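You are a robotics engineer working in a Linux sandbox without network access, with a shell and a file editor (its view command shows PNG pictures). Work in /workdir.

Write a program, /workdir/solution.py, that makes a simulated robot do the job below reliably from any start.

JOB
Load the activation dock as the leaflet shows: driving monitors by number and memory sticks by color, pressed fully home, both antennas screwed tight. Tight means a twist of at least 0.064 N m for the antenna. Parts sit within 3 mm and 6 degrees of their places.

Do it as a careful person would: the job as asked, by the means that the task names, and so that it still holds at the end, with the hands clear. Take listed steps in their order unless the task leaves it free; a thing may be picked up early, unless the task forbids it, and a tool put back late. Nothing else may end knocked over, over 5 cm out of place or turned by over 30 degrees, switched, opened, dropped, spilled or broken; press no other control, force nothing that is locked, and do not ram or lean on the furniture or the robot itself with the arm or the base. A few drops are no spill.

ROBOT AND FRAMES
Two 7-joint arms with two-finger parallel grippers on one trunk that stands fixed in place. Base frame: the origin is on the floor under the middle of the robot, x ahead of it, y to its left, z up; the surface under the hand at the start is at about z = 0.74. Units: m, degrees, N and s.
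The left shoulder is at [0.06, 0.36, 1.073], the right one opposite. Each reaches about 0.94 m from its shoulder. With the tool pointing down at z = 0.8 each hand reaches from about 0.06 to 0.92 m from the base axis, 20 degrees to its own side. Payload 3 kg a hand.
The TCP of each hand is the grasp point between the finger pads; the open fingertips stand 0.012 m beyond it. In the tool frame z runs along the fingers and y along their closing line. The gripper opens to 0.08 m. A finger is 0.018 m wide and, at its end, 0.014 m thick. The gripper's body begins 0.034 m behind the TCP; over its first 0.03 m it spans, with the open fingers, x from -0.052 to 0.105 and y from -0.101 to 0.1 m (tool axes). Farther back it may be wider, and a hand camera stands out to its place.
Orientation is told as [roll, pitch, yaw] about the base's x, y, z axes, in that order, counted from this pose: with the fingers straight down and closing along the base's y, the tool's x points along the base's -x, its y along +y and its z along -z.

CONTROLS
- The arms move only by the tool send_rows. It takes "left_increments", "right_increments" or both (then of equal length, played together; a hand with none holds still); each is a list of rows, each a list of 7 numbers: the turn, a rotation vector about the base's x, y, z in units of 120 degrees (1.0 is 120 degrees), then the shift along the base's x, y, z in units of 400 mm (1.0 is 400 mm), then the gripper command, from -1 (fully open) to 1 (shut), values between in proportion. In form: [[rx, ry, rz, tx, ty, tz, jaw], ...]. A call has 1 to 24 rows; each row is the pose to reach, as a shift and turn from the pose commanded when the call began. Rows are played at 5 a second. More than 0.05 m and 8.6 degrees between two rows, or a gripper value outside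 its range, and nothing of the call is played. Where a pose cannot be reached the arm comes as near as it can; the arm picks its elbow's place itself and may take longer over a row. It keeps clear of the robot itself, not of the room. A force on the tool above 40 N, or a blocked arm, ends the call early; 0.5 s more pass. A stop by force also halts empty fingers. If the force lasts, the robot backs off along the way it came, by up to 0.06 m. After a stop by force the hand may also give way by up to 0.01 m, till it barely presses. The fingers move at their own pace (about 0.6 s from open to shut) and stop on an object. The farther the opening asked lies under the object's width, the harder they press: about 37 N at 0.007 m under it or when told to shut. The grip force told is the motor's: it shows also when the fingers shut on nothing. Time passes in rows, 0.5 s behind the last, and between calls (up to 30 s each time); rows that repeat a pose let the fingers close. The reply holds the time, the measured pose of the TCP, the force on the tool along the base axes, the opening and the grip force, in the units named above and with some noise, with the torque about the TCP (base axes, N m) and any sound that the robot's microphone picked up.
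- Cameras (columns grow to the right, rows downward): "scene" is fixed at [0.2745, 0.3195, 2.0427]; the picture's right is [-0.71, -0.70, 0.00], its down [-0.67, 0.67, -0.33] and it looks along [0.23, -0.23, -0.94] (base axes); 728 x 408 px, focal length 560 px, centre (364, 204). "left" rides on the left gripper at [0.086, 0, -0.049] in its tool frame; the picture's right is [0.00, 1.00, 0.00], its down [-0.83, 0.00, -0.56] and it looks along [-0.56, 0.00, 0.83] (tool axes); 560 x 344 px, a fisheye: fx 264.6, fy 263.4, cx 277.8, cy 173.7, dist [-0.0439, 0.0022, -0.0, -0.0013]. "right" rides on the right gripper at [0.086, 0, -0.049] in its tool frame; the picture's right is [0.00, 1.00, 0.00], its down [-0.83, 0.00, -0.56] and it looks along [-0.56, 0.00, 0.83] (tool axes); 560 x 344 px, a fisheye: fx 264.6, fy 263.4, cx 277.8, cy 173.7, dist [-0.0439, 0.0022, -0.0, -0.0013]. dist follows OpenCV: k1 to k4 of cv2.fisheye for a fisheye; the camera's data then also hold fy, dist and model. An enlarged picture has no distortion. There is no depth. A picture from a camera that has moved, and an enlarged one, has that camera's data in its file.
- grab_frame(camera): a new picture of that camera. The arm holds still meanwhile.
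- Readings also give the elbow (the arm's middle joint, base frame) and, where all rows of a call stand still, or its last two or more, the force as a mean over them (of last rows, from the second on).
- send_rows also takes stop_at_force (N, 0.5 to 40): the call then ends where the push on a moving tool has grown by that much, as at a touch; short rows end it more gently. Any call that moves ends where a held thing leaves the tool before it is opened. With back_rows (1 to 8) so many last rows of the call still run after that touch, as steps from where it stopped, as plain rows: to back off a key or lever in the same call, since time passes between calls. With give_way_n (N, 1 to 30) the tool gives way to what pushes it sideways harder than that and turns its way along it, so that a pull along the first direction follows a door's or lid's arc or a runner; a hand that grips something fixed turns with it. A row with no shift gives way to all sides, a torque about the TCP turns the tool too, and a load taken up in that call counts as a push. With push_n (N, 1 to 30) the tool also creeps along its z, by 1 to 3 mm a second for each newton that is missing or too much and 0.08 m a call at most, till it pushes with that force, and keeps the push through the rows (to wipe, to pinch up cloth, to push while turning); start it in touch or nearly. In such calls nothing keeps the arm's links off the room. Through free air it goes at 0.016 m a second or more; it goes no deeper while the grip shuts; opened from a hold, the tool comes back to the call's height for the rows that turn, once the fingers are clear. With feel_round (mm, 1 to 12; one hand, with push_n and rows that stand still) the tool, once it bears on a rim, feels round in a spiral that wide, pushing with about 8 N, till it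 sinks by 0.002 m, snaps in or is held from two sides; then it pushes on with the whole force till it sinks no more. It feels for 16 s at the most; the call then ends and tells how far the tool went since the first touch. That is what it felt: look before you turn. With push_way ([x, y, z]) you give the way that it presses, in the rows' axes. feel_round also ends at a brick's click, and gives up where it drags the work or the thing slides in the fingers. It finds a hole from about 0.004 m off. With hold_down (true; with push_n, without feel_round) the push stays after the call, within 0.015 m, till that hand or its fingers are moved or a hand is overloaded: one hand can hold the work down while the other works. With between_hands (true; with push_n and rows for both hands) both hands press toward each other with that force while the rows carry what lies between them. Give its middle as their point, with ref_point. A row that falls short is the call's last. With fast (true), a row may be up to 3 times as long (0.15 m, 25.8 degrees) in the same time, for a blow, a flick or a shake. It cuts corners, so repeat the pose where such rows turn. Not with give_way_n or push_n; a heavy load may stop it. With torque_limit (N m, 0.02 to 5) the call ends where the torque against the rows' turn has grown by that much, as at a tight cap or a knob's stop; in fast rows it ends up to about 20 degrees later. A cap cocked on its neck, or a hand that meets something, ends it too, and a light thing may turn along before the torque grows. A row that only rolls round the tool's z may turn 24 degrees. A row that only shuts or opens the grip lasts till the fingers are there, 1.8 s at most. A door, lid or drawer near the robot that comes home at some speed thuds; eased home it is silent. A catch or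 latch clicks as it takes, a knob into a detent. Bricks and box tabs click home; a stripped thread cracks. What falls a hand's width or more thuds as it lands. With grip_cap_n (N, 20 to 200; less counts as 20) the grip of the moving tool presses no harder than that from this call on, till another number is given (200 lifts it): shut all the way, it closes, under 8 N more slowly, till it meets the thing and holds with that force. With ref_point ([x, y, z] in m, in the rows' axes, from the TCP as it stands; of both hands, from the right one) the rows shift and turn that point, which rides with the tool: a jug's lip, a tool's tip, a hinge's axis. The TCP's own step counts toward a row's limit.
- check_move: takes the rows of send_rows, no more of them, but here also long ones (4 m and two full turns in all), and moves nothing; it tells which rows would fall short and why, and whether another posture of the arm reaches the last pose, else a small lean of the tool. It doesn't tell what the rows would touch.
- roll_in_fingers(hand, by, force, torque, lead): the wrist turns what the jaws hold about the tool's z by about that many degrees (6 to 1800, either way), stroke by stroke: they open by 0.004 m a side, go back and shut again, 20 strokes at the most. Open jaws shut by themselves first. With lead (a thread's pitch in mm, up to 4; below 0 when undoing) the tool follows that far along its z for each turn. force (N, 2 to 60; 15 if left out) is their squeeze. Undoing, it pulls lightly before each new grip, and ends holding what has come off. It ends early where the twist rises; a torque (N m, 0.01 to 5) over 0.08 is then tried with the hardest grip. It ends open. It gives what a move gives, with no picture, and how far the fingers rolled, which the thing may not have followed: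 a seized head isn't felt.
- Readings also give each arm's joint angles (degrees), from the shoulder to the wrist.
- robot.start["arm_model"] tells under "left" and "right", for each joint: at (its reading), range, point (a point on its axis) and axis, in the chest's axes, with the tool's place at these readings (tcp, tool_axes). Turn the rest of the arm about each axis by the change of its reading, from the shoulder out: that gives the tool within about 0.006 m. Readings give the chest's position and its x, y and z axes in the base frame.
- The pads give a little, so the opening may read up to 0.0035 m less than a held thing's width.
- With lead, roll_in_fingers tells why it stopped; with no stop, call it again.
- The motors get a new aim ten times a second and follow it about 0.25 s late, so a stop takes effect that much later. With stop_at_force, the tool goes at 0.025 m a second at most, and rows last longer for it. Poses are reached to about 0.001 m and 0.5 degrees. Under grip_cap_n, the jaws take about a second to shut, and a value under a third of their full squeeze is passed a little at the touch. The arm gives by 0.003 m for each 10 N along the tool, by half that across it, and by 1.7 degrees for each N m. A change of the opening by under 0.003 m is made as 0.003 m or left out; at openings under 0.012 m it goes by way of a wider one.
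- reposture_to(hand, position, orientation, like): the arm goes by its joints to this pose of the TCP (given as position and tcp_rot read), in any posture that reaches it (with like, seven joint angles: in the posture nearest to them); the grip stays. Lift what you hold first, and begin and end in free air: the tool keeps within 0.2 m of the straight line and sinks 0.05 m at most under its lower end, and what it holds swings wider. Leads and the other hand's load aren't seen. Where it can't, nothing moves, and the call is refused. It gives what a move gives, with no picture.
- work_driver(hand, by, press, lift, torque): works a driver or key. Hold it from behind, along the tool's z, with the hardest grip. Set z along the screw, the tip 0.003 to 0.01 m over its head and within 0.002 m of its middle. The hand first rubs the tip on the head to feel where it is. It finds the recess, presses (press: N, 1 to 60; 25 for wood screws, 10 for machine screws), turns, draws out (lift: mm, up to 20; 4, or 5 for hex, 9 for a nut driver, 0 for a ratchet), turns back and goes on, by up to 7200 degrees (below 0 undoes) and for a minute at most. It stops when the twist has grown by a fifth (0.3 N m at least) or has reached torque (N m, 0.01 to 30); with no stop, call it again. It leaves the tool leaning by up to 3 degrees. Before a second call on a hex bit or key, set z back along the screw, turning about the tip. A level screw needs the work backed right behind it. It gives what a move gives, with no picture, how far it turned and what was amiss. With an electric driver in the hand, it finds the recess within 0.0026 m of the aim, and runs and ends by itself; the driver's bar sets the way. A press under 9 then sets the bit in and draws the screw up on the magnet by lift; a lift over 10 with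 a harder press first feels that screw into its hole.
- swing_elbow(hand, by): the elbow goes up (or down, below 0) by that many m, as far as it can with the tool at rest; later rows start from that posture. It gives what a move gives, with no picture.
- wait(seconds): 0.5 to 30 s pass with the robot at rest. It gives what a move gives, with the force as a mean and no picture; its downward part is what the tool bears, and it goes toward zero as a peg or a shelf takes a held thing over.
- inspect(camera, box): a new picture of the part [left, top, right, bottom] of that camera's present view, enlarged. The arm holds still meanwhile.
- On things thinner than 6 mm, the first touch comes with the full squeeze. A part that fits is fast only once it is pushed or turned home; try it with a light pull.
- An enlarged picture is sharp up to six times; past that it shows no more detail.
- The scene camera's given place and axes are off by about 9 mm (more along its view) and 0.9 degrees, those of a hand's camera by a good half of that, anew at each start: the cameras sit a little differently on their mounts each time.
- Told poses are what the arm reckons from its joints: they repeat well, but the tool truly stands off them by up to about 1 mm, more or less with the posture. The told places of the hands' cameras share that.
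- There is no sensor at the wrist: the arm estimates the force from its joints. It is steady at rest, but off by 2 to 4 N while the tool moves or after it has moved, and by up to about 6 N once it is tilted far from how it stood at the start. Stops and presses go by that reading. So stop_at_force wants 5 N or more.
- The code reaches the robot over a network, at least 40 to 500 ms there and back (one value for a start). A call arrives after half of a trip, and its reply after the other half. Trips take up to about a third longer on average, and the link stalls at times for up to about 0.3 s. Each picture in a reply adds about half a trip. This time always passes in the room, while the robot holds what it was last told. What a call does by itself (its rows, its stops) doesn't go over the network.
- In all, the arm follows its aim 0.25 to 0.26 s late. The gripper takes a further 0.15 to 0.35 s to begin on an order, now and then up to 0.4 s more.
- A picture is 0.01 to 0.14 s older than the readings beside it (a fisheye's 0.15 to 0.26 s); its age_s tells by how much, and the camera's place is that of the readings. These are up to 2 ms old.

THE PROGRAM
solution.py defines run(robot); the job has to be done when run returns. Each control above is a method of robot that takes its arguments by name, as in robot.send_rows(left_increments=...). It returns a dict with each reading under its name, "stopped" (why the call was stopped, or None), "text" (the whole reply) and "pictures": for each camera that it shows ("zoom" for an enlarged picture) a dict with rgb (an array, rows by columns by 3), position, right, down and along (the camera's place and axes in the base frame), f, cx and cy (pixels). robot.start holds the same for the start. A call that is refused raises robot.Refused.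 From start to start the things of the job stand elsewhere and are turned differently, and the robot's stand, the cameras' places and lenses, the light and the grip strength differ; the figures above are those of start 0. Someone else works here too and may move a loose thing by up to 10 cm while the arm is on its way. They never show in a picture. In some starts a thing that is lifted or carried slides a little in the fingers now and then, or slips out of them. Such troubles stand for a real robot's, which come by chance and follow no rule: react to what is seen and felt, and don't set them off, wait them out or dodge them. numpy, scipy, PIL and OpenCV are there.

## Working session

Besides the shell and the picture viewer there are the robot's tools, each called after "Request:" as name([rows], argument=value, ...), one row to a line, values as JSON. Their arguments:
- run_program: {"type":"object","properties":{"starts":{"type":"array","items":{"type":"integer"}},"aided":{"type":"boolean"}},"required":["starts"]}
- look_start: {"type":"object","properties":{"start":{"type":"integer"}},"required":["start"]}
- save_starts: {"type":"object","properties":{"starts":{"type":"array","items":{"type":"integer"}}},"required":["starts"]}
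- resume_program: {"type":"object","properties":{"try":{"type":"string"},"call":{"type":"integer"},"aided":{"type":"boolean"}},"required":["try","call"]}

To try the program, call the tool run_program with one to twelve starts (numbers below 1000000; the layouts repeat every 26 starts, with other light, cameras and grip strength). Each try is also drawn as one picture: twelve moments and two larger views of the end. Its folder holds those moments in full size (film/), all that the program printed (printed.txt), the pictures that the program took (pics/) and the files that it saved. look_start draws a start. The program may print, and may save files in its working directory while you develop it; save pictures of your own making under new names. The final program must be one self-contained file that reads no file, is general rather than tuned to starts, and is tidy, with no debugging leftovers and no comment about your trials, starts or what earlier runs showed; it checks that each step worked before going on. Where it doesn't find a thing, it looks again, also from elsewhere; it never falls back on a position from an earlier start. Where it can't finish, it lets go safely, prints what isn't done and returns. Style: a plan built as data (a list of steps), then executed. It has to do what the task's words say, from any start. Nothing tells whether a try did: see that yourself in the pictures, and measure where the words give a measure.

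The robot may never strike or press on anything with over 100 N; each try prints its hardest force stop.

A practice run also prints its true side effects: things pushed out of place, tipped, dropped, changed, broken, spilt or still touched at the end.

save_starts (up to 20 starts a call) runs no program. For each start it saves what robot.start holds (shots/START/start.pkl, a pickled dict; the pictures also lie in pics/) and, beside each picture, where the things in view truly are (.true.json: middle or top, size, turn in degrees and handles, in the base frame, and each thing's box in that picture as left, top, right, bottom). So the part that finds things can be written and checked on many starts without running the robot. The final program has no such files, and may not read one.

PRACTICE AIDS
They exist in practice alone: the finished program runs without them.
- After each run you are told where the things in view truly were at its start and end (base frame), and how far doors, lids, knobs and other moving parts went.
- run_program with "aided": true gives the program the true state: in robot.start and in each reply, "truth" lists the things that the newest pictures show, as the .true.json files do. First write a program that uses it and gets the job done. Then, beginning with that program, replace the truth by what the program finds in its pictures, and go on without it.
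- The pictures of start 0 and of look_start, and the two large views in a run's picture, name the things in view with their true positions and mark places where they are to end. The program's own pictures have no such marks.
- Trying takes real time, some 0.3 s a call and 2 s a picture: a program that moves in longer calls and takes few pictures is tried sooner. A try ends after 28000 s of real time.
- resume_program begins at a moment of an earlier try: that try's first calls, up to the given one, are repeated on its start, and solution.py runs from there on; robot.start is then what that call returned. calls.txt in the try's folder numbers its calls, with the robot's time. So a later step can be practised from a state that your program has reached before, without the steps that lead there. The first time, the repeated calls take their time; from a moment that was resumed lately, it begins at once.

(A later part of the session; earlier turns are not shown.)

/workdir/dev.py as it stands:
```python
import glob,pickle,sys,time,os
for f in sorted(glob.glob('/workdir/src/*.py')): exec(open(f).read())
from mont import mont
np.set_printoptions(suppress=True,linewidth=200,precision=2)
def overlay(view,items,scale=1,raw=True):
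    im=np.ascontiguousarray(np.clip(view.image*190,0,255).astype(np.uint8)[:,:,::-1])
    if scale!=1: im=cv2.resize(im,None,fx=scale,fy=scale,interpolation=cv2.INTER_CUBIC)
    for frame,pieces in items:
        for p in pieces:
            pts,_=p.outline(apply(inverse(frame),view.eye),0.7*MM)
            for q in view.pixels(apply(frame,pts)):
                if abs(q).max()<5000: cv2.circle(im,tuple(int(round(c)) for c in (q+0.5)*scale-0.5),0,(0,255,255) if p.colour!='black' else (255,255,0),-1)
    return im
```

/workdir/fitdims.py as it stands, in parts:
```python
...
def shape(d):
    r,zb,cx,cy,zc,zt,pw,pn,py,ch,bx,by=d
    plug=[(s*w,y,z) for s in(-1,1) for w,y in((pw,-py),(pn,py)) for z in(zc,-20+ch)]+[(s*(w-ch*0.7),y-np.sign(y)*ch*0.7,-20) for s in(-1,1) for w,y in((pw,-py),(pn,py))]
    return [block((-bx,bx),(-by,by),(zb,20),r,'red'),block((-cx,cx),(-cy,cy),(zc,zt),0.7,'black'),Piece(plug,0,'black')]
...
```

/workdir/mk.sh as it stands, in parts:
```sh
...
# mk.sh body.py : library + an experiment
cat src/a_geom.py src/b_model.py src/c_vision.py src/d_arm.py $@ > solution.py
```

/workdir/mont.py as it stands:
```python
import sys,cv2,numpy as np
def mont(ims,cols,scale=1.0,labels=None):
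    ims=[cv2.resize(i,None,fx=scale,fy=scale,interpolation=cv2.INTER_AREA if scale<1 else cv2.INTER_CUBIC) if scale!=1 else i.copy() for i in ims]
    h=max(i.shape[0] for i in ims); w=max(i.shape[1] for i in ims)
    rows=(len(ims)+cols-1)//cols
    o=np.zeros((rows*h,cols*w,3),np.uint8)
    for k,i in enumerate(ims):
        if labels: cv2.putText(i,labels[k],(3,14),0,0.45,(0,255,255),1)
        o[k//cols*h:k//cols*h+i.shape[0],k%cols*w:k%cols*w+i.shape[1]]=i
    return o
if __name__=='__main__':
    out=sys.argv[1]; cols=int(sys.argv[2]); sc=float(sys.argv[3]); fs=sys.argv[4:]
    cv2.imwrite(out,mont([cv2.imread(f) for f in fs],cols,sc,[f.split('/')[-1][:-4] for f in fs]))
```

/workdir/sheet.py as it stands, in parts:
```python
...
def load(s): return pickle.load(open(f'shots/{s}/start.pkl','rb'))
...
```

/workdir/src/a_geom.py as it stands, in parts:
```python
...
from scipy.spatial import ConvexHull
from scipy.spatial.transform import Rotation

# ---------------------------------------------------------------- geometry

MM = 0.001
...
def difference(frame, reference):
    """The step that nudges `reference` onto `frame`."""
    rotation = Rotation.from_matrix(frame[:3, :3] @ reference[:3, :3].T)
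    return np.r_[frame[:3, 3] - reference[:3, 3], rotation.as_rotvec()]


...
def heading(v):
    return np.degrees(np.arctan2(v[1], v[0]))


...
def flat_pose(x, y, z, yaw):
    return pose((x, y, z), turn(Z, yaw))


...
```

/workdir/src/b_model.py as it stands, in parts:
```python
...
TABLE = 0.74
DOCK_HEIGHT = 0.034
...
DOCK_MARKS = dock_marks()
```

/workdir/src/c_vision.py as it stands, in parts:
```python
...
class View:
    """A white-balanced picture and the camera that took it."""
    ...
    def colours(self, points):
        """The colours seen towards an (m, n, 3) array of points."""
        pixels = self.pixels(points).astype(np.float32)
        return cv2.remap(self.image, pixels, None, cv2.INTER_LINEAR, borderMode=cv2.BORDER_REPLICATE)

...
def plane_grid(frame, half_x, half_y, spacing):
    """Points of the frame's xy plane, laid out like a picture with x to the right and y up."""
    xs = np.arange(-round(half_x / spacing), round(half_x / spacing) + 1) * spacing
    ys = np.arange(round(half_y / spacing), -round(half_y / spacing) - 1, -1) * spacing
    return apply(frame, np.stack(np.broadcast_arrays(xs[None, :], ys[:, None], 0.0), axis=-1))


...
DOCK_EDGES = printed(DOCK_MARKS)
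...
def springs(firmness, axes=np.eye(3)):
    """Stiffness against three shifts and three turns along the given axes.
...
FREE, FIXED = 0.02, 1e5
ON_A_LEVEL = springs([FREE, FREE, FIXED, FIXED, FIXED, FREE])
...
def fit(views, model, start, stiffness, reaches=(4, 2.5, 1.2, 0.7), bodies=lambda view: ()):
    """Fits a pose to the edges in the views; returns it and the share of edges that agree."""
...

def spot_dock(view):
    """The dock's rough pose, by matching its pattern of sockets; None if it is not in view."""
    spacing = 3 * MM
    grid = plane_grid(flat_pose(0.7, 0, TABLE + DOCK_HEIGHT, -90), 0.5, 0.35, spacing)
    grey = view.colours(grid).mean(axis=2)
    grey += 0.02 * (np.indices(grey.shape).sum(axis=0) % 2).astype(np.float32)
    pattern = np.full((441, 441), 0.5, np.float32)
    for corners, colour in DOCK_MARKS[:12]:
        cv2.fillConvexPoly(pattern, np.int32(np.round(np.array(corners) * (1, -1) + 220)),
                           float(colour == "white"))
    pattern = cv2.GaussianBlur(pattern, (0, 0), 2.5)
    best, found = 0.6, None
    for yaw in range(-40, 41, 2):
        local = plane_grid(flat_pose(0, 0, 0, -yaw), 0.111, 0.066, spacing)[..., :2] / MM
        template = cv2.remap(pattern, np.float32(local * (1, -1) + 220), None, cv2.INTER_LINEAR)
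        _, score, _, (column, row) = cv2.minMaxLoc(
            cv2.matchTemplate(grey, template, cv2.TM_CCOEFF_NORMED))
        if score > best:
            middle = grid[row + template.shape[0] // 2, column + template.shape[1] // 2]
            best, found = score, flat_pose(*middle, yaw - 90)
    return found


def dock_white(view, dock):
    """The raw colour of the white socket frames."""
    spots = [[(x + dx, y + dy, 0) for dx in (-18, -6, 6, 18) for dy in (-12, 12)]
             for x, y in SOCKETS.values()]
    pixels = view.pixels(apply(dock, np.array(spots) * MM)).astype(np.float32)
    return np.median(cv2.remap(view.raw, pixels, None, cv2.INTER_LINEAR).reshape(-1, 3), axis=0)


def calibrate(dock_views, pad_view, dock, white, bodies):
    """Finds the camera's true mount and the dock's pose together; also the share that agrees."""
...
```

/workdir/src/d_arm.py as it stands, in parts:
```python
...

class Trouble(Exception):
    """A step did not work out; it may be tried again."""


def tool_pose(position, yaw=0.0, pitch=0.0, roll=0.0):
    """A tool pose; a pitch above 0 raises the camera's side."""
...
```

Request:
run_program(starts=[26,29,38,47,51,27,35,40,43,46,33,36], aided=true)

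```text
start 26: the program ran to its end; ended at 107 s after 79 calls; force stops 0; side effects: none; picture: runs/017_start26/film.png
truly, at the start (base frame, m): driving monitor middle [0.519, -0.167, 0.768], turned -64.0 degrees; driving monitor middle [0.798, 0.289, 0.752], turned 58.0 degrees; driving monitor middle [0.783, -0.124, 0.752], turned -27.0 degrees; driving monitor middle [0.491, 0.158, 0.752], turned -8.0 degrees; driving monitor middle [0.632, 0.324, 0.768], turned -84.0 degrees; driving monitor middle [0.578, -0.139, 0.768], turned -64.0 degrees; memory stick middle [0.57, -0.204, 0.773], turned -64.0 degrees; memory stick middle [0.591, 0.375, 0.773], turned -84.0 degrees; antenna middle [0.633, -0.173, 0.778], turned -64.0 degrees; antenna middle [0.66, 0.383, 0.778], turned -84.0 degrees; display sign middle [0.56, -0.395, 0.76], turned -96.0 degrees; plug-in holder middle [0.587, -0.159, 0.75], turned -64.0 degrees; umbrella canopy middle [0.71, -0.38, 0.768], turned -90.0 degrees; foot ring middle [0.52, -0.535, 0.745], turned -90.0 degrees; plug-in holder middle [0.629, 0.346, 0.75], turned -84.0 degrees; display base middle [0.67, -0.595, 0.759], turned -90.0 degrees
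truly, at the end (base frame, m): driving monitor middle [0.519, -0.167, 0.768], turned -64.0 degrees; driving monitor middle [0.798, 0.289, 0.752], turned 58.0 degrees; driving monitor middle [0.783, -0.124, 0.752], turned -27.0 degrees; driving monitor middle [0.491, 0.158, 0.752], turned -8.0 degrees; driving monitor middle [0.632, 0.324, 0.768], turned -84.0 degrees; driving monitor middle [0.578, -0.139, 0.768], turned -64.0 degrees; memory stick middle [0.57, -0.204, 0.773], turned -64.0 degrees; memory stick middle [0.591, 0.375, 0.773], turned -84.0 degrees; antenna middle [0.633, -0.173, 0.778], turned -64.0 degrees; antenna middle [0.66, 0.383, 0.778], turned -84.0 degrees; foot ring middle [0.52, -0.535, 0.745], turned -90.0 degrees; display sign middle [0.56, -0.395, 0.76], turned -96.0 degrees; plug-in holder middle [0.629, 0.346, 0.75], turned -84.0 degrees; display base middle [0.67, -0.595, 0.759], turned -90.0 degrees; umbrella canopy middle [0.71, -0.38, 0.768], turned -90.0 degrees; display car middle [0.54, -0.805, 0.755], turned -82.0 degrees
26 ok 106.9

start 29: the program ran to its end; ended at 139 s after 79 calls; force stops 0; side effects: none; picture: runs/017_start29/film.png
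truly, at the start (base frame, m): driving monitor middle [0.649, -0.072, 0.752], turned -158.0 degrees; driving monitor middle [0.841, 0.273, 0.768], turned 86.0 degrees; driving monitor middle [0.88, -0.127, 0.752], turned -166.0 degrees; driving monitor middle [0.591, 0.263, 0.752], turned -43.0 degrees; driving monitor middle [0.776, 0.278, 0.768], turned -94.0 degrees; driving monitor middle [0.702, -0.187, 0.768], turned -119.0 degrees; memory stick middle [0.644, -0.218, 0.773], turned -119.0 degrees; memory stick middle [0.745, 0.335, 0.773], turned -94.0 degrees; antenna middle [0.705, -0.252, 0.778], turned -119.0 degrees; antenna middle [0.815, 0.33, 0.778], turned -94.0 degrees; plug-in holder middle [0.691, -0.206, 0.75], turned -119.0 degrees; plug-in holder middle [0.778, 0.299, 0.75], turned -94.0 degrees; display sign middle [0.66, -0.445, 0.76], turned -96.0 degrees
truly, at the end (base frame, m): driving monitor middle [0.649, -0.072, 0.752], turned -158.0 degrees; driving monitor middle [0.841, 0.273, 0.768], turned 86.0 degrees; driving monitor middle [0.88, -0.127, 0.752], turned -166.0 degrees; driving monitor middle [0.591, 0.263, 0.752], turned -43.0 degrees; driving monitor middle [0.776, 0.278, 0.768], turned -94.0 degrees; driving monitor middle [0.702, -0.187, 0.768], turned -119.0 degrees; memory stick middle [0.644, -0.218, 0.773], turned -119.0 degrees; memory stick middle [0.745, 0.335, 0.773], turned -94.0 degrees; antenna middle [0.705, -0.252, 0.778], turned -119.0 degrees; antenna middle [0.815, 0.33, 0.778], turned -94.0 degrees; foot ring middle [0.62, -0.585, 0.745], turned -90.0 degrees; display sign middle [0.66, -0.445, 0.76], turned -96.0 degrees
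29 ok 138.9

start 38: the program ran to its end; ended at 104 s after 79 calls; force stops 0; side effects: none; picture: runs/017_start38/film.png
truly, at the start (base frame, m): driving monitor middle [0.606, 0.046, 0.752], turned -21.0 degrees; driving monitor middle [0.897, 0.367, 0.752], turned 154.0 degrees; driving monitor middle [0.821, -0.055, 0.768], turned -98.0 degrees; driving monitor middle [0.613, 0.251, 0.752], turned 46.0 degrees; driving monitor middle [0.697, 0.372, 0.768], turned -83.0 degrees; driving monitor middle [0.757, -0.046, 0.768], turned -98.0 degrees; memory stick middle [0.714, -0.095, 0.773], turned -98.0 degrees; memory stick middle [0.656, 0.422, 0.773], turned -83.0 degrees; antenna middle [0.784, -0.105, 0.778], turned -98.0 degrees; antenna middle [0.725, 0.431, 0.778], turned -83.0 degrees; display sign middle [0.66, -0.345, 0.76], turned -96.0 degrees; plug-in holder middle [0.754, -0.068, 0.75], turned -98.0 degrees; umbrella canopy middle [0.81, -0.33, 0.768], turned -90.0 degrees; foot ring middle [0.62, -0.485, 0.745], turned -90.0 degrees
truly, at the end (base frame, m): driving monitor middle [0.606, 0.046, 0.752], turned -21.0 degrees; driving monitor middle [0.897, 0.367, 0.752], turned 154.0 degrees; driving monitor middle [0.821, -0.055, 0.768], turned -98.0 degrees; driving monitor middle [0.613, 0.251, 0.752], turned 46.0 degrees; driving monitor middle [0.697, 0.372, 0.768], turned -83.0 degrees; driving monitor middle [0.757, -0.046, 0.768], turned -98.0 degrees; memory stick middle [0.714, -0.095, 0.773], turned -98.0 degrees; memory stick middle [0.656, 0.422, 0.773], turned -83.0 degrees; antenna middle [0.784, -0.105, 0.778], turned -98.0 degrees; antenna middle [0.725, 0.431, 0.778], turned -83.0 degrees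; foot ring middle [0.62, -0.485, 0.745], turned -90.0 degrees; display sign middle [0.66, -0.345, 0.76], turned -96.0 degrees; plug-in holder middle [0.694, 0.394, 0.75], turned -83.0 degrees; display car middle [0.64, -0.755, 0.755], turned -82.0 degrees; display base middle [0.77, -0.545, 0.759], turned -90.0 degrees
38 ok 104.3

start 47: the program ran to its end; ended at 97 s after 79 calls; force stops 0; side effects: none; picture: runs/017_start47/film.png
truly, at the start (base frame, m): driving monitor middle [0.514, -0.111, 0.752], turned -2.0 degrees; driving monitor middle [0.773, 0.128, 0.755], turned -89.0 degrees; driving monitor middle [0.745, -0.245, 0.768], turned -95.0 degrees; driving monitor middle [0.518, 0.112, 0.752], turned 34.0 degrees; driving monitor middle [0.664, 0.207, 0.768], turned -93.0 degrees; driving monitor middle [0.681, -0.239, 0.768], turned -95.0 degrees; memory stick middle [0.641, -0.291, 0.773], turned -95.0 degrees; memory stick middle [0.632, 0.264, 0.773], turned -93.0 degrees; antenna middle [0.711, -0.297, 0.778], turned -95.0 degrees; antenna middle [0.702, 0.26, 0.778], turned -93.0 degrees; display sign middle [0.56, -0.495, 0.76], turned -96.0 degrees; plug-in holder middle [0.679, -0.261, 0.75], turned -95.0 degrees; plug-in holder middle [0.665, 0.229, 0.75], turned -93.0 degrees; umbrella canopy middle [0.71, -0.48, 0.768], turned -90.0 degrees; foot ring middle [0.52, -0.635, 0.745], turned -90.0 degrees
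truly, at the end (base frame, m): driving monitor middle [0.514, -0.111, 0.752], turned -2.0 degrees; driving monitor middle [0.773, 0.128, 0.755], turned -89.0 degrees; driving monitor middle [0.745, -0.245, 0.768], turned -95.0 degrees; driving monitor middle [0.518, 0.112, 0.752], turned 34.0 degrees; driving monitor middle [0.664, 0.207, 0.768], turned -93.0 degrees; driving monitor middle [0.681, -0.239, 0.768], turned -95.0 degrees; memory stick middle [0.641, -0.291, 0.773], turned -95.0 degrees; memory stick middle [0.632, 0.264, 0.773], turned -93.0 degrees; antenna middle [0.711, -0.297, 0.778], turned -95.0 degrees; antenna middle [0.702, 0.26, 0.778], turned -93.0 degrees; display sign middle [0.56, -0.495, 0.76], turned -96.0 degrees; foot ring middle [0.52, -0.635, 0.745], turned -90.0 degrees; umbrella canopy middle [0.71, -0.48, 0.768], turned -90.0 degrees; display base middle [0.67, -0.695, 0.759], turned -90.0 degrees; plug-in holder middle [0.679, -0.261, 0.75], turned -95.0 degrees
47 ok 96.9

start 51: the program ran to its end; ended at 97 s after 79 calls; force stops 0; side effects: none; picture: runs/017_start51/film.png
truly, at the start (base frame, m): driving monitor middle [0.529, -0.045, 0.753], turned 71.0 degrees; driving monitor middle [0.614, 0.21, 0.76], turned 175.0 degrees; driving monitor middle [0.749, -0.17, 0.752], turned 126.0 degrees; driving monitor middle [0.461, 0.178, 0.752], turned 69.0 degrees; driving monitor middle [0.637, 0.284, 0.768], turned -93.0 degrees; driving monitor middle [0.605, -0.147, 0.768], turned -88.0 degrees; memory stick middle [0.572, -0.204, 0.773], turned -88.0 degrees; memory stick middle [0.605, 0.341, 0.773], turned -93.0 degrees; antenna middle [0.641, -0.201, 0.778], turned -88.0 degrees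; antenna middle [0.674, 0.338, 0.778], turned -93.0 degrees; plug-in holder middle [0.638, 0.306, 0.75], turned -93.0 degrees; plug-in holder middle [0.605, -0.169, 0.75], turned -88.0 degrees; display sign middle [0.51, -0.445, 0.76], turned -96.0 degrees; umbrella canopy middle [0.66, -0.43, 0.768], turned -90.0 degrees
truly, at the end (base frame, m): driving monitor middle [0.529, -0.045, 0.753], turned 71.0 degrees; driving monitor middle [0.614, 0.21, 0.76], turned 175.0 degrees; driving monitor middle [0.749, -0.17, 0.752], turned 126.0 degrees; driving monitor middle [0.461, 0.178, 0.752], turned 69.0 degrees; driving monitor middle [0.637, 0.284, 0.768], turned -93.0 degrees; driving monitor middle [0.605, -0.147, 0.768], turned -88.0 degrees; memory stick middle [0.572, -0.204, 0.773], turned -88.0 degrees; memory stick middle [0.605, 0.341, 0.773], turned -93.0 degrees; antenna middle [0.641, -0.201, 0.778], turned -88.0 degrees; antenna middle [0.674, 0.338, 0.778], turned -93.0 degrees; display sign middle [0.51, -0.445, 0.76], turned -96.0 degrees; foot ring middle [0.47, -0.585, 0.745], turned -90.0 degrees; umbrella canopy middle [0.66, -0.43, 0.768], turned -90.0 degrees; display base middle [0.62, -0.645, 0.759], turned -90.0 degrees; plug-in holder middle [0.638, 0.306, 0.75], turned -93.0 degrees; display house middle [0.58, -0.82, 0.763], turned -75.0 degrees
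51 ok 96.6

start 27: the program ran to its end; ended at 94 s after 79 calls; force stops 0; side effects: none; picture: runs/017_start27/film.png
truly, at the start (base frame, m): driving monitor middle [0.622, -0.169, 0.752], turned -74.0 degrees; driving monitor middle [0.799, 0.162, 0.768], turned 88.0 degrees; driving monitor middle [0.757, -0.326, 0.752], turned 104.0 degrees; driving monitor middle [0.55, 0.073, 0.752], turned 15.0 degrees; driving monitor middle [0.734, 0.164, 0.768], turned -92.0 degrees; driving monitor middle [0.599, -0.275, 0.768], turned -98.0 degrees; memory stick middle [0.557, -0.325, 0.773], turned -98.0 degrees; memory stick middle [0.701, 0.221, 0.773], turned -92.0 degrees; antenna middle [0.626, -0.335, 0.778], turned -98.0 degrees; antenna middle [0.771, 0.218, 0.778], turned -92.0 degrees; plug-in holder middle [0.596, -0.297, 0.75], turned -98.0 degrees; display sign middle [0.61, -0.545, 0.76], turned -96.0 degrees
truly, at the end (base frame, m): driving monitor middle [0.622, -0.169, 0.752], turned -74.0 degrees; driving monitor middle [0.799, 0.162, 0.768], turned 88.0 degrees; driving monitor middle [0.757, -0.326, 0.752], turned 104.0 degrees; driving monitor middle [0.55, 0.073, 0.752], turned 15.0 degrees; driving monitor middle [0.734, 0.164, 0.768], turned -92.0 degrees; driving monitor middle [0.599, -0.275, 0.768], turned -98.0 degrees; memory stick middle [0.557, -0.325, 0.773], turned -98.0 degrees; memory stick middle [0.701, 0.221, 0.773], turned -92.0 degrees; antenna middle [0.626, -0.335, 0.778], turned -98.0 degrees; antenna middle [0.771, 0.218, 0.778], turned -92.0 degrees; display sign middle [0.61, -0.545, 0.76], turned -96.0 degrees; foot ring middle [0.57, -0.685, 0.745], turned -90.0 degrees; plug-in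 holder middle [0.596, -0.297, 0.75], turned -98.0 degrees; umbrella canopy middle [0.76, -0.53, 0.768], turned -90.0 degrees
27 ok 93.5

start 35: the program ran to its end; ended at 110 s after 79 calls; force stops 0; side effects: none; picture: runs/017_start35/film.png
truly, at the start (base frame, m): driving monitor middle [0.549, 0.048, 0.752], turned -33.0 degrees; driving monitor middle [0.839, 0.299, 0.768], turned 82.0 degrees; driving monitor middle [0.724, -0.134, 0.768], turned -90.0 degrees; driving monitor middle [0.538, 0.152, 0.752], turned 22.0 degrees; driving monitor middle [0.774, 0.309, 0.768], turned -98.0 degrees; driving monitor middle [0.659, -0.133, 0.768], turned -91.0 degrees; memory stick middle [0.624, -0.188, 0.773], turned -91.0 degrees; memory stick middle [0.748, 0.368, 0.773], turned -98.0 degrees; antenna middle [0.694, -0.189, 0.778], turned -91.0 degrees; antenna middle [0.817, 0.358, 0.778], turned -98.0 degrees; plug-in holder middle [0.659, -0.155, 0.75], turned -91.0 degrees; plug-in holder middle [0.778, 0.331, 0.75], turned -98.0 degrees; display sign middle [0.61, -0.395, 0.76], turned -96.0 degrees; umbrella canopy middle [0.76, -0.38, 0.768], turned -90.0 degrees
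truly, at the end (base frame, m): driving monitor middle [0.549, 0.048, 0.752], turned -33.0 degrees; driving monitor middle [0.839, 0.299, 0.768], turned 82.0 degrees; driving monitor middle [0.724, -0.134, 0.768], turned -90.0 degrees; driving monitor middle [0.538, 0.152, 0.752], turned 22.0 degrees; driving monitor middle [0.774, 0.309, 0.768], turned -98.0 degrees; driving monitor middle [0.659, -0.133, 0.768], turned -91.0 degrees; memory stick middle [0.624, -0.188, 0.773], turned -91.0 degrees; memory stick middle [0.748, 0.368, 0.773], turned -98.0 degrees; antenna middle [0.694, -0.189, 0.778], turned -91.0 degrees; antenna middle [0.817, 0.358, 0.778], turned -98.0 degrees; foot ring middle [0.57, -0.535, 0.745], turned -90.0 degrees; display sign middle [0.61, -0.395, 0.76], turned -96.0 degrees; display base middle [0.72, -0.595, 0.759], turned -90.0 degrees; display car middle [0.59, -0.805, 0.755], turned -82.0 degrees; umbrella canopy middle [0.76, -0.38, 0.768], turned -90.0 degrees
truly, parts that move: ticket machine ticket key slides from 0 (shut) to 2 (open) mm: -0 at the start, -0 to -0 on the way, -0 at the end
35 ok 110.3

start 40: the program ran to its end; ended at 94 s after 79 calls; force stops 0; side effects: none; picture: runs/017_start40/film.png
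truly, at the start (base frame, m): driving monitor middle [0.567, -0.213, 0.752], turned 179.0 degrees; driving monitor middle [0.79, 0.1, 0.752], turned 150.0 degrees; driving monitor middle [0.807, -0.267, 0.752], turned -128.0 degrees; driving monitor middle [0.531, 0.068, 0.752], turned 146.0 degrees; driving monitor middle [0.66, 0.16, 0.768], turned -90.0 degrees; driving monitor middle [0.66, -0.27, 0.768], turned -90.0 degrees; memory stick middle [0.625, -0.325, 0.773], turned -90.0 degrees; memory stick middle [0.625, 0.215, 0.773], turned -90.0 degrees; antenna middle [0.695, -0.325, 0.778], turned -90.0 degrees; antenna middle [0.695, 0.215, 0.778], turned -90.0 degrees; plug-in holder middle [0.66, 0.182, 0.75], turned -90.0 degrees; plug-in holder middle [0.66, -0.292, 0.75], turned -90.0 degrees; display sign middle [0.56, -0.545, 0.76], turned -96.0 degrees
truly, at the end (base frame, m): driving monitor middle [0.567, -0.213, 0.752], turned 179.0 degrees; driving monitor middle [0.79, 0.1, 0.752], turned 150.0 degrees; driving monitor middle [0.807, -0.267, 0.752], turned -128.0 degrees; driving monitor middle [0.531, 0.068, 0.752], turned 146.0 degrees; driving monitor middle [0.66, 0.16, 0.768], turned -90.0 degrees; driving monitor middle [0.66, -0.27, 0.768], turned -90.0 degrees; memory stick middle [0.625, -0.325, 0.773], turned -90.0 degrees; memory stick middle [0.625, 0.215, 0.773], turned -90.0 degrees; antenna middle [0.695, -0.325, 0.778], turned -90.0 degrees; antenna middle [0.695, 0.215, 0.778], turned -90.0 degrees; display sign middle [0.56, -0.545, 0.76], turned -96.0 degrees; foot ring middle [0.52, -0.685, 0.745], turned -90.0 degrees; umbrella canopy middle [0.71, -0.53, 0.768], turned -90.0 degrees; plug-in holder middle [0.66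, -0.292, 0.75], turned -90.0 degrees; display base middle [0.67, -0.745, 0.759], turned -90.0 degrees
40 ok 93.5

start 43: the program ran to its end; ended at 96 s after 79 calls; force stops 0; side effects: none; picture: runs/017_start43/film.png
truly, at the start (base frame, m): driving monitor middle [0.552, -0.039, 0.752], turned -25.0 degrees; driving monitor middle [0.772, 0.271, 0.768], turned 95.0 degrees; driving monitor middle [0.74, -0.217, 0.752], turned 105.0 degrees; driving monitor middle [0.496, 0.27, 0.752], turned -102.0 degrees; driving monitor middle [0.708, 0.265, 0.768], turned -85.0 degrees; driving monitor middle [0.583, -0.187, 0.768], turned -94.0 degrees; memory stick middle [0.544, -0.239, 0.773], turned -94.0 degrees; memory stick middle [0.668, 0.316, 0.773], turned -85.0 degrees; antenna middle [0.614, -0.245, 0.778], turned -94.0 degrees; antenna middle [0.737, 0.323, 0.778], turned -85.0 degrees; plug-in holder middle [0.581, -0.209, 0.75], turned -94.0 degrees; display sign middle [0.56, -0.445, 0.76], turned -96.0 degrees; plug-in holder middle [0.706, 0.286, 0.75], turned -85.0 degrees; umbrella canopy middle [0.71, -0.43, 0.768], turned -90.0 degrees; foot ring middle [0.52, -0.585, 0.745], turned -90.0 degrees
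truly, at the end (base frame, m): driving monitor middle [0.552, -0.039, 0.752], turned -25.0 degrees; driving monitor middle [0.772, 0.271, 0.768], turned 95.0 degrees; driving monitor middle [0.74, -0.217, 0.752], turned 105.0 degrees; driving monitor middle [0.496, 0.27, 0.752], turned -102.0 degrees; driving monitor middle [0.708, 0.265, 0.768], turned -85.0 degrees; driving monitor middle [0.583, -0.187, 0.768], turned -94.0 degrees; memory stick middle [0.544, -0.239, 0.773], turned -94.0 degrees; memory stick middle [0.668, 0.316, 0.773], turned -85.0 degrees; antenna middle [0.614, -0.245, 0.778], turned -94.0 degrees; antenna middle [0.737, 0.323, 0.778], turned -85.0 degrees; display sign middle [0.56, -0.445, 0.76], turned -96.0 degrees; foot ring middle [0.52, -0.585, 0.745], turned -90.0 degrees; umbrella canopy middle [0.71, -0.43, 0.768], turned -90.0 degrees; display base middle [0.67, -0.645, 0.759], turned -90.0 degrees; plug-in holder middle [0.581, -0.209, 0.75], turned -94.0 degrees; plug-in holder middle [0.706, 0.286, 0.75], turned -85.0 degrees
43 ok 96.1

start 46: the program ran to its end; ended at 107 s after 79 calls; force stops 0; side effects: none; picture: runs/017_start46/film.png
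truly, at the start (base frame, m): driving monitor middle [0.552, -0.018, 0.752], turned 58.0 degrees; driving monitor middle [0.842, 0.207, 0.752], turned 121.0 degrees; driving monitor middle [0.832, -0.237, 0.752], turned -136.0 degrees; driving monitor middle [0.576, 0.117, 0.752], turned -167.0 degrees; driving monitor middle [0.79, 0.194, 0.752], turned 72.0 degrees; driving monitor middle [0.64, -0.238, 0.768], turned -106.0 degrees; memory stick middle [0.591, -0.281, 0.773], turned -106.0 degrees; memory stick middle [0.64, 0.274, 0.773], turned -92.0 degrees; antenna middle [0.658, -0.301, 0.778], turned -106.0 degrees; antenna middle [0.71, 0.272, 0.778], turned -92.0 degrees; plug-in holder middle [0.634, -0.259, 0.75], turned -106.0 degrees; display sign middle [0.61, -0.495, 0.76], turned -96.0 degrees; umbrella canopy middle [0.76, -0.48, 0.768], turned -90.0 degrees
truly, at the end (base frame, m): driving monitor middle [0.552, -0.018, 0.752], turned 58.0 degrees; driving monitor middle [0.842, 0.207, 0.752], turned 121.0 degrees; driving monitor middle [0.832, -0.237, 0.752], turned -136.0 degrees; driving monitor middle [0.576, 0.117, 0.752], turned -167.0 degrees; driving monitor middle [0.79, 0.194, 0.752], turned 72.0 degrees; driving monitor middle [0.64, -0.238, 0.768], turned -106.0 degrees; memory stick middle [0.591, -0.281, 0.773], turned -106.0 degrees; memory stick middle [0.64, 0.274, 0.773], turned -92.0 degrees; antenna middle [0.658, -0.301, 0.778], turned -106.0 degrees; antenna middle [0.71, 0.272, 0.778], turned -92.0 degrees; display sign middle [0.61, -0.495, 0.76], turned -96.0 degrees; foot ring middle [0.57, -0.635, 0.745], turned -90.0 degrees; plug-in holder middle [0.634, -0.259, 0.75], turned -106.0 degrees; umbrella canopy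 middle [0.76, -0.48, 0.768], turned -90.0 degrees; display base middle [0.72, -0.695, 0.759], turned -90.0 degrees
46 ok 106.6

start 33: the program ran to its end; ended at 103 s after 79 calls; force stops 0; side effects: none; picture: runs/017_start33/film.png
truly, at the start (base frame, m): driving monitor middle [0.619, 0.007, 0.752], turned 45.0 degrees; driving monitor middle [0.899, 0.272, 0.752], turned 172.0 degrees; driving monitor middle [0.861, -0.113, 0.752], turned 14.0 degrees; driving monitor middle [0.554, 0.137, 0.752], turned -5.0 degrees; driving monitor middle [0.691, 0.27, 0.768], turned -94.0 degrees; driving monitor middle [0.693, -0.201, 0.768], turned -106.0 degrees; memory stick middle [0.644, -0.244, 0.773], turned -106.0 degrees; memory stick middle [0.66, 0.327, 0.773], turned -94.0 degrees; antenna middle [0.712, -0.263, 0.778], turned -106.0 degrees; antenna middle [0.73, 0.323, 0.778], turned -94.0 degrees; plug-in holder middle [0.693, 0.292, 0.75], turned -94.0 degrees; plug-in holder middle [0.687, -0.222, 0.75], turned -106.0 degrees; display sign middle [0.61, -0.445, 0.76], turned -96.0 degrees; umbrella canopy middle [0.76, -0.43, 0.768], turned -90.0 degrees
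truly, at the end (base frame, m): driving monitor middle [0.619, 0.007, 0.752], turned 45.0 degrees; driving monitor middle [0.899, 0.272, 0.752], turned 172.0 degrees; driving monitor middle [0.861, -0.113, 0.752], turned 14.0 degrees; driving monitor middle [0.554, 0.137, 0.752], turned -5.0 degrees; driving monitor middle [0.691, 0.27, 0.768], turned -94.0 degrees; driving monitor middle [0.693, -0.201, 0.768], turned -106.0 degrees; memory stick middle [0.644, -0.244, 0.773], turned -106.0 degrees; memory stick middle [0.66, 0.327, 0.773], turned -94.0 degrees; antenna middle [0.712, -0.263, 0.778], turned -106.0 degrees; antenna middle [0.73, 0.323, 0.778], turned -94.0 degrees; foot ring middle [0.57, -0.585, 0.745], turned -90.0 degrees; display sign middle [0.61, -0.445, 0.76], turned -96.0 degrees; display base middle [0.72, -0.645, 0.759], turned -90.0 degrees; umbrella canopy middle [0.76, -0.43, 0.768], turned -90.0 degrees; plug-in holder middle [0.693, 0.292, 0.75], turned -94.0 degrees
33 ok 102.5

start 36: the program ran to its end; ended at 116 s after 79 calls; force stops 0; side effects: none; picture: runs/017_start36/film.png
truly, at the start (base frame, m): driving monitor middle [0.556, -0.054, 0.752], turned 38.0 degrees; driving monitor middle [0.862, 0.224, 0.752], turned 112.0 degrees; driving monitor middle [0.836, -0.211, 0.752], turned -92.0 degrees; driving monitor middle [0.582, 0.269, 0.752], turned 74.0 degrees; driving monitor middle [0.71, 0.21, 0.768], turned -90.0 degrees; driving monitor middle [0.63, -0.248, 0.768], turned -85.0 degrees; memory stick middle [0.601, -0.306, 0.773], turned -85.0 degrees; memory stick middle [0.675, 0.265, 0.773], turned -90.0 degrees; antenna middle [0.67, -0.299, 0.778], turned -85.0 degrees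; antenna middle [0.745, 0.265, 0.778], turned -90.0 degrees; display sign middle [0.61, -0.495, 0.76], turned -96.0 degrees; plug-in holder middle [0.632, -0.27, 0.75], turned -85.0 degrees; plug-in holder middle [0.71, 0.232, 0.75], turned -90.0 degrees; umbrella canopy middle [0.76, -0.48, 0.768], turned -90.0 degrees; foot ring middle [0.57, -0.635, 0.745], turned -90.0 degrees
truly, at the end (base frame, m): driving monitor middle [0.556, -0.054, 0.752], turned 38.0 degrees; driving monitor middle [0.862, 0.224, 0.752], turned 112.0 degrees; driving monitor middle [0.836, -0.211, 0.752], turned -92.0 degrees; driving monitor middle [0.582, 0.269, 0.752], turned 74.0 degrees; driving monitor middle [0.71, 0.21, 0.768], turned -90.0 degrees; driving monitor middle [0.63, -0.248, 0.768], turned -85.0 degrees; memory stick middle [0.601, -0.306, 0.773], turned -85.0 degrees; memory stick middle [0.675, 0.265, 0.773], turned -90.0 degrees; antenna middle [0.67, -0.299, 0.778], turned -85.0 degrees; antenna middle [0.745, 0.265, 0.778], turned -90.0 degrees; display sign middle [0.61, -0.495, 0.76], turned -96.0 degrees; foot ring middle [0.57, -0.635, 0.745], turned -90.0 degrees; plug-in holder middle [0.632, -0.27, 0.75], turned -85.0 degrees; umbrella canopy middle [0.76, -0.48, 0.768], turned -90.0 degrees; display base middle [0.72, -0.695, 0.759], turned -90.0 degrees
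36 ok 115.6
```

```bash
cd /workdir; ls runs | tail -12; du -sh runs
```

```text
017_start26
017_start27
017_start29
017_start33
017_start35
017_start36
017_start38
017_start40
017_start43
017_start46
017_start47
017_start51
909M	runs
```

```bash
cd /workdir; df -h . | tail -1; cat > data.py <<'EOF'
from dev import *
import json
STARTS=[26,29,38,47,51,27,35,40,43,46,33,36]
def get(n):
    L=pickle.load(open(f'/workdir/runs/017_start{n}/log.pkl','rb'))
    f=f'/workdir/v/cal_{n}.pkl'
    if not os.path.exists(f):
        C={}
        for s in('left','right'):
            V=[View(l['lens']) for l in L if l['tag']=='dock' and l['side']==s]; F=[View(l['lens']) for l in L if l['tag']=='pads' and l['side']==s][0]
            d=spot_dock(V[0]); d,_=fit(V[:1],DOCK_EDGES,d,springs([FREE,FREE,3,300,300,FREE]),(6,3,2)); w=dock_white(V[0],d)
            D,m,ag=calibrate(V,F,d,w,lambda v:()); C[s]=dict(dock=D,mount=m,white=w,ag=ag)
        pickle.dump(C,open(f,'wb'))
    C=pickle.load(open(f,'rb'))
    for l in L[1:]:
        c=C[l['side']]; l['view']=View(l['lens'],c['white'],c['mount']); l['view'].opening=l['width']
    tr={}
    for l in L:
        for t in l['truth'] or []: tr[(t['name'],tuple(np.round(t['centre'],2)))]=t
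    return L,C,list(tr.values())
if __name__=='__main__':
  for n in STARTS:
    L,C,tr=get(n); out=[n]
    for s in C:
        a=[l['view'] for l in L if l['tag']=='dock' and l['side']==s][0]; b=[l['view'] for l in L if l['tag']=='dock2' and l['side']==s][0]
        d=difference(fit([a],DOCK_EDGES,C[s]['dock'],ON_A_LEVEL,(2,1.2))[0],fit([b],DOCK_EDGES,C[s]['dock'],ON_A_LEVEL,(2,1.2))[0])[:2]/MM
        out+=[(C[s]['dock'][:3,3]*1000).round(1),round(heading(C[s]['dock'][:3,0]),1),round(C[s]['ag'],2),d]
    lf=[t for t in tr if t['name']=='leaflet']
    print(*out,[(np.round(np.array(t['centre'])-C['left']['dock'][:3,3],3)[:2].tolist(),t['yaw']) for t in lf],L[1]['lens']['age_s'])
  L,C,tr=get(46)
  cv2.imwrite('v/m.png',mont([l['lens']['rgb'][:,:,::-1] for l in L if l['tag']=='wide'],3))
EOF
python data.py
```

```text
/dev/vda        252G  2.4G   79G   3% /
26 [682.9  94.4 774. ] -90.1 1.0 [-0.02  0.09] [683.5  95.4 774.1] -90.0 0.97 [-0.02 -0.07] [([0.283, 0.038], -86.0)] 0.238
29 [783.5  44.5 774.2] -90.2 0.98 [ 0.01 -0.07] [782.8  45.2 774.2] -90.0 0.99 [-0.11 -0.04] [([0.282, 0.027], -92.0)] 0.243
38 [782.3 145.6 774.1] -90.0 0.99 [ 0.08 -0.04] [784.  143.9 774.1] -90.1 1.0 [-0.16 -0.3 ] [([0.294, -0.003], -99.0)] 0.183
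47 [682.6  -5.7 773.9] -90.0 1.0 [-0.03  0.12] [682.6  -4.8 774.1] -89.9 1.0 [0.02 0.12] [([0.275, 0.045], -94.0)] 0.183
51 [632.   45.2 774. ] -90.1 1.0 [ 0.16 -0.09] [632.9  44.9 774. ] -90.0 0.98 [0.15 0.05] [([0.295, -0.028], -81.0)] 0.23
27 [733.2 -54.2 774.1] -90.1 1.0 [-0.12 -0.06] [734.  -55.5 774.2] -90.2 0.99 [-0.02 -0.07] [([0.238, 0.07], -95.0)] 0.19
35 [733.5  93.7 774.1] -90.0 1.0 [-0.09 -0.2 ] [732.2  95.1 774. ] -89.9 1.0 [ 0.03 -0.1 ] [([0.296, -0.004], -93.0)] 0.19Traceback (most recent call last):
  File "/workdir/data.py", line 23, in <module>
    L,C,tr=get(n); out=[n]
           ~~~^^^
  File "/workdir/data.py", line 11, in get
    d=spot_dock(V[0]); d,_=fit(V[:1],DOCK_EDGES,d,springs([FREE,FREE,3,300,300,FREE]),(6,3,2)); w=dock_white(V[0],d)
                           ~~~^^^^^^^^^^^^^^^^^^^^^^^^^^^^^^^^^^^^^^^^^^^^^^^^^^^^^^^^^^^^^^^^
  File "<string>", line 207, in fit
  File "<string>", line 152, in measure_edges
  File "<string>", line 36, in inverse
TypeError: 'NoneType' object is not subscriptable
```

View /workdir/v/m.png

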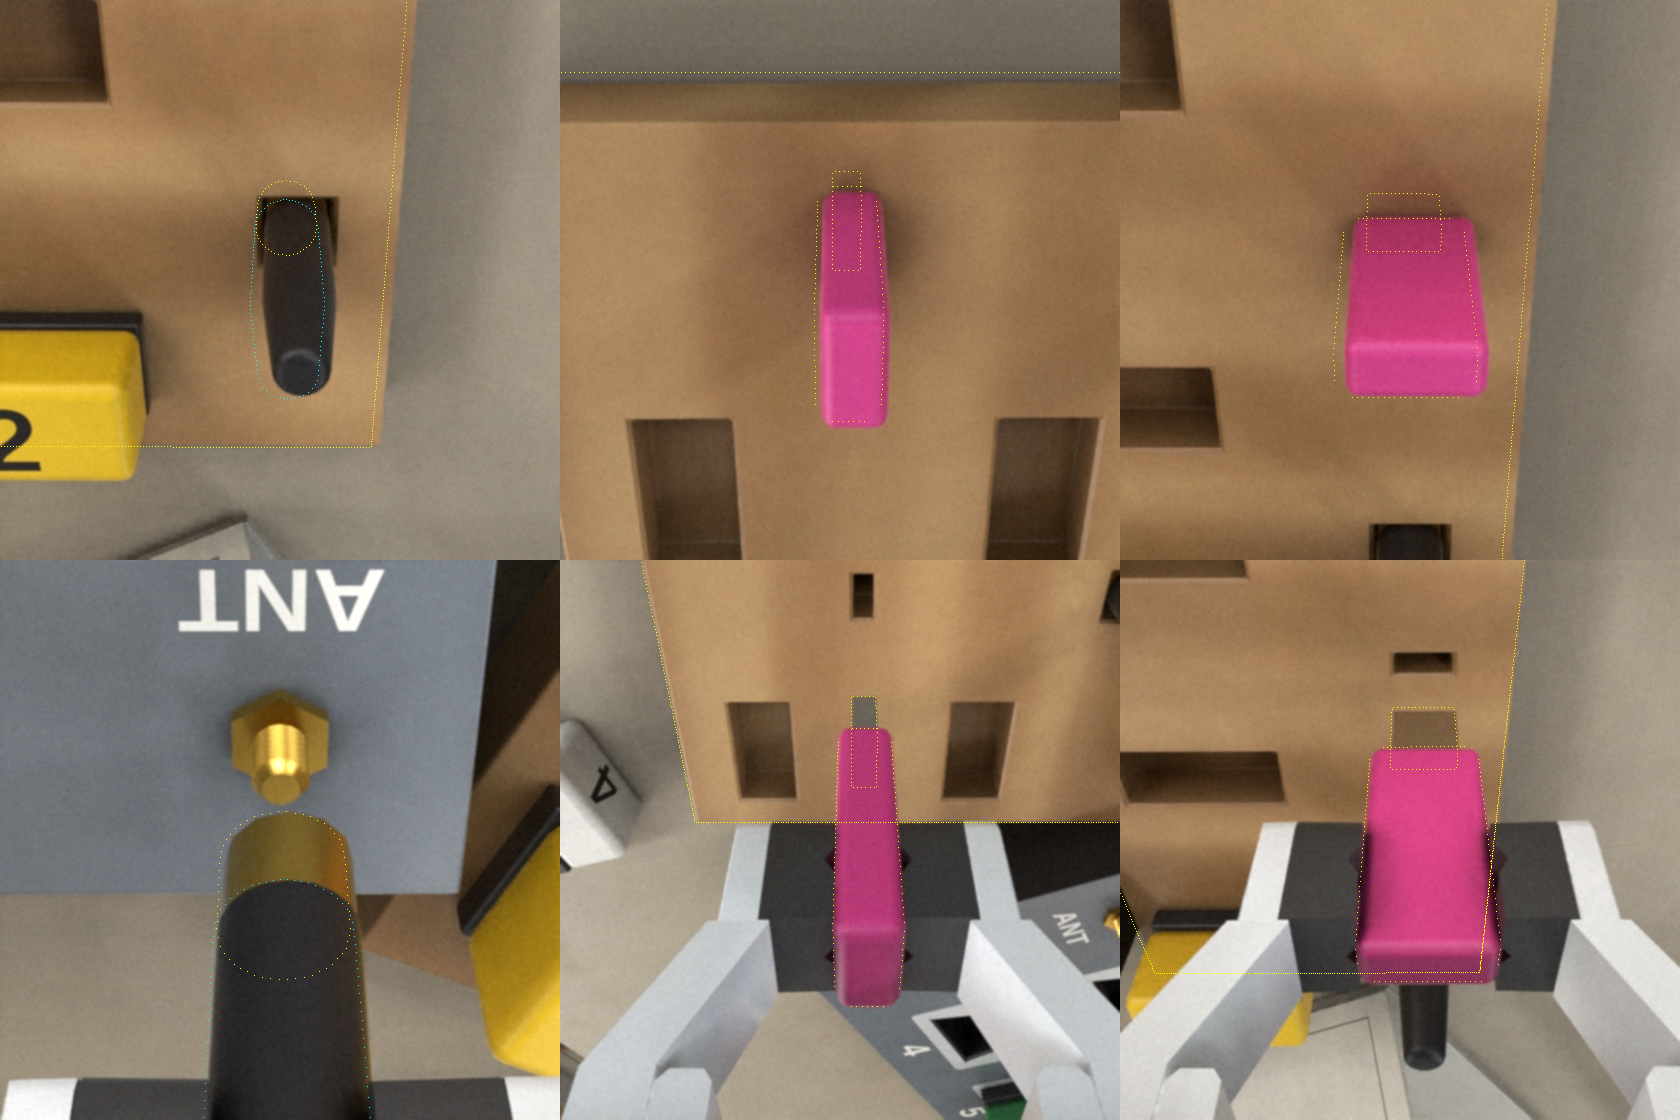

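```bash
cd /workdir; python - <<'EOF'
from dev import *
L=pickle.load(open('runs/017_start40/log.pkl','rb'))
ims=[l['lens']['rgb'][:,:,::-1] for l in L if l['tag']=='dock']
print([spot_dock(View(l['lens'])) is not None for l in L if l['tag'] in('dock','wide')])
cv2.imwrite('v/m.png',mont(ims,6,0.45))
EOF
```

```text
[False, True, True, True, True, True, True, True, True, False, False, False, True, True, True, True, True, True]
```

View /workdir/v/m.png

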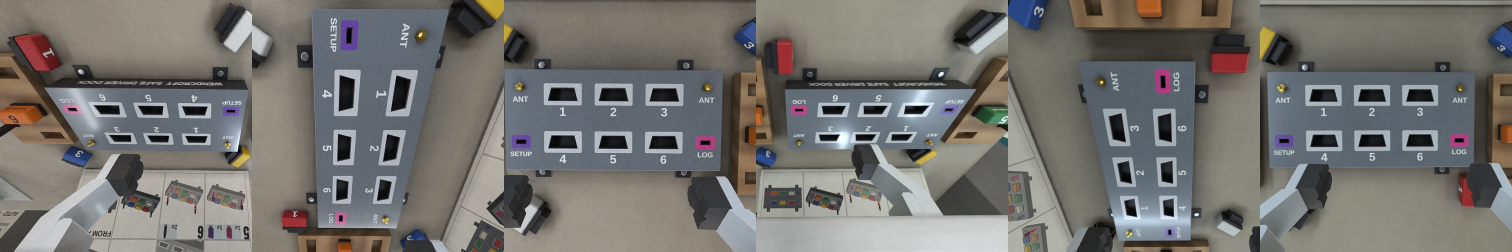

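```bash
cd /workdir; python - <<'EOF'
s=open('src/c_vision.py').read()
a=s.index('def spot_dock'); b=s.index('def dock_white')
s=s[:a]+'''def match_pattern(image, grid, pattern, half_sizes, yaws):
    """Slides and turns a pattern (1 mm a pixel, origin in the middle) over a picture of a plane.

    Returns the best correlation and the pattern's pose there.
    """
    spacing = np.linalg.norm(grid[0, 1] - grid[0, 0])
    image = np.float32(image + 0.02 * (np.indices(image.shape).sum(axis=0) % 2))
    pattern = cv2.GaussianBlur(pattern, (0, 0), 0.8 * spacing / MM)
    best = (-1, None)
    for yaw in yaws:
        local = plane_grid(flat_pose(0, 0, 0, -yaw), *half_sizes, spacing)[..., :2] / MM
        template = cv2.remap(pattern, np.float32(local * (1, -1) + len(pattern) // 2), None,
                             cv2.INTER_LINEAR, borderMode=cv2.BORDER_REPLICATE)
        _, score, _, (column, row) = cv2.minMaxLoc(
            cv2.matchTemplate(image, template, cv2.TM_CCOEFF_NORMED))
        if score > best[0]:
            middle = grid[row + template.shape[0] // 2, column + template.shape[1] // 2]
            best = score, flat_pose(*middle, yaw + heading(grid[0, 1] - grid[0, 0]))
    return best


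def drawn(polygons, background, size=441):
    """A pattern from (corners in mm, value) pairs."""
    pattern = np.full((size, size), background, np.float32)
    for corners, value in polygons:
        cv2.fillConvexPoly(pattern, np.int32(np.round(np.array(corners) * (1, -1) + size // 2)), value)
    return pattern


def spot_dock(views):
    """The dock's rough pose by its pattern of sockets, and the view that shows it best."""
    grid = plane_grid(flat_pose(0.7, 0, TABLE + DOCK_HEIGHT, -90), 0.5, 0.35, 3 * MM)
    pattern = drawn([(corners, float(colour == "white")) for corners, colour in DOCK_MARKS[:12]], 0.5)
    matches = [(*match_pattern(view.colours(grid).mean(axis=2), grid, pattern, (0.111, 0.066),
                               range(-40, 41, 2)), view) for view in views]
    score, dock, view = max(matches, key=lambda match: match[0])
    if score < 0.6:
        raise Trouble("the dock is not in view")
    return dock, view


'''+s[b:]
open('src/c_vision.py','w').write(s)
s=open('src/d_arm.py').read()
t='''class Trouble(Exception):
    """A step did not work out; it may be tried again."""


'''
s=s.replace(t,''); open('src/d_arm.py','w').write(s)
s=open('src/a_geom.py').read()
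s=s.replace('''Rotation

# ----''','''Rotation


'''+t+'# ----',1); open('src/a_geom.py','w').write(s)
s=open('data.py').read()
s=s.replace("d=spot_dock(V[0]); d,_=fit(V[:1],DOCK_EDGES,d,springs([FREE,FREE,3,300,300,FREE]),(6,3,2)); w=dock_white(V[0],d)","d,v=spot_dock(V); d,_=fit([v],DOCK_EDGES,d,springs([FREE,FREE,3,300,300,FREE]),(6,3,2)); w=dock_white(v,d)")
open('data.py','w').write(s)
EOF
rm v/cal_*; python data.py | cut -c1-200
```

```text
26 [682.9  94.4 774. ] -90.1 1.0 [-0.02  0.09] [683.5  95.4 774.1] -90.0 0.97 [-0.02 -0.07] [([0.283, 0.038], -86.0)] 0.238
29 [783.5  44.5 774.2] -90.2 0.98 [ 0.01 -0.07] [782.8  45.2 774.2] -90.0 0.99 [-0.11 -0.04] [([0.282, 0.027], -92.0)] 0.243
38 [782.3 145.6 774.1] -90.0 0.99 [ 0.08 -0.04] [784.  143.9 774.1] -90.1 1.0 [-0.16 -0.3 ] [([0.294, -0.003], -99.0)] 0.183
47 [682.6  -5.7 773.9] -90.0 1.0 [-0.03  0.13] [682.6  -4.8 774.1] -89.9 1.0 [0.02 0.12] [([0.275, 0.045], -94.0)] 0.183
51 [632.   45.2 774. ] -90.1 1.0 [ 0.16 -0.09] [632.9  44.9 774. ] -90.0 0.98 [0.15 0.05] [([0.295, -0.028], -81.0)] 0.23
27 [733.2 -54.2 774.1] -90.1 1.0 [-0.11 -0.06] [734.  -55.5 774.1] -90.2 0.99 [-0.02 -0.07] [([0.238, 0.07], -95.0)] 0.19
35 [733.5  93.7 774.1] -90.0 1.0 [-0.1 -0.2] [732.2  95.1 774. ] -89.9 1.0 [ 0.04 -0.09] [([0.296, -0.004], -93.0)] 0.19
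40 [682.8 -55.2 773.9] -90.0 0.99 [-0.01  0.04] [682.4 -54.5 774. ] -90.0 0.99 [0.   0.15] [([0.274, -0.016], -90.0)] 0.17
43 [682.9  43.8 774. ] -89.9 1.0 [-0.14  0.04] [682.5  44.7 774.1] -89.9 1.0 [0.12 0.  ] [([0.283, -0.105], -98.0)] 0.184
46 [732.4  -5.1 774. ] -90.0 0.97 [0.03 0.08] [733.4  -5.  774. ] -90.0 0.99 [0.01 0.33] [([0.305, -0.057], -85.0)] 0.245
33 [732.9  44.4 774.1] -90.0 1.0 [-0.03 -0.01] [733.2  45.7 774.1] -90.0 0.97 [1.04 0.18] [([0.297, -0.101], -88.0)] 0.158
36 [733.8  -5.  774.1] -90.0 0.99 [-0.03  0.06] [732.5  -5.4 774. ] -89.9 1.0 [ 0.05 -0.04] [([0.279, -0.09], -79.0)] 0.159
```

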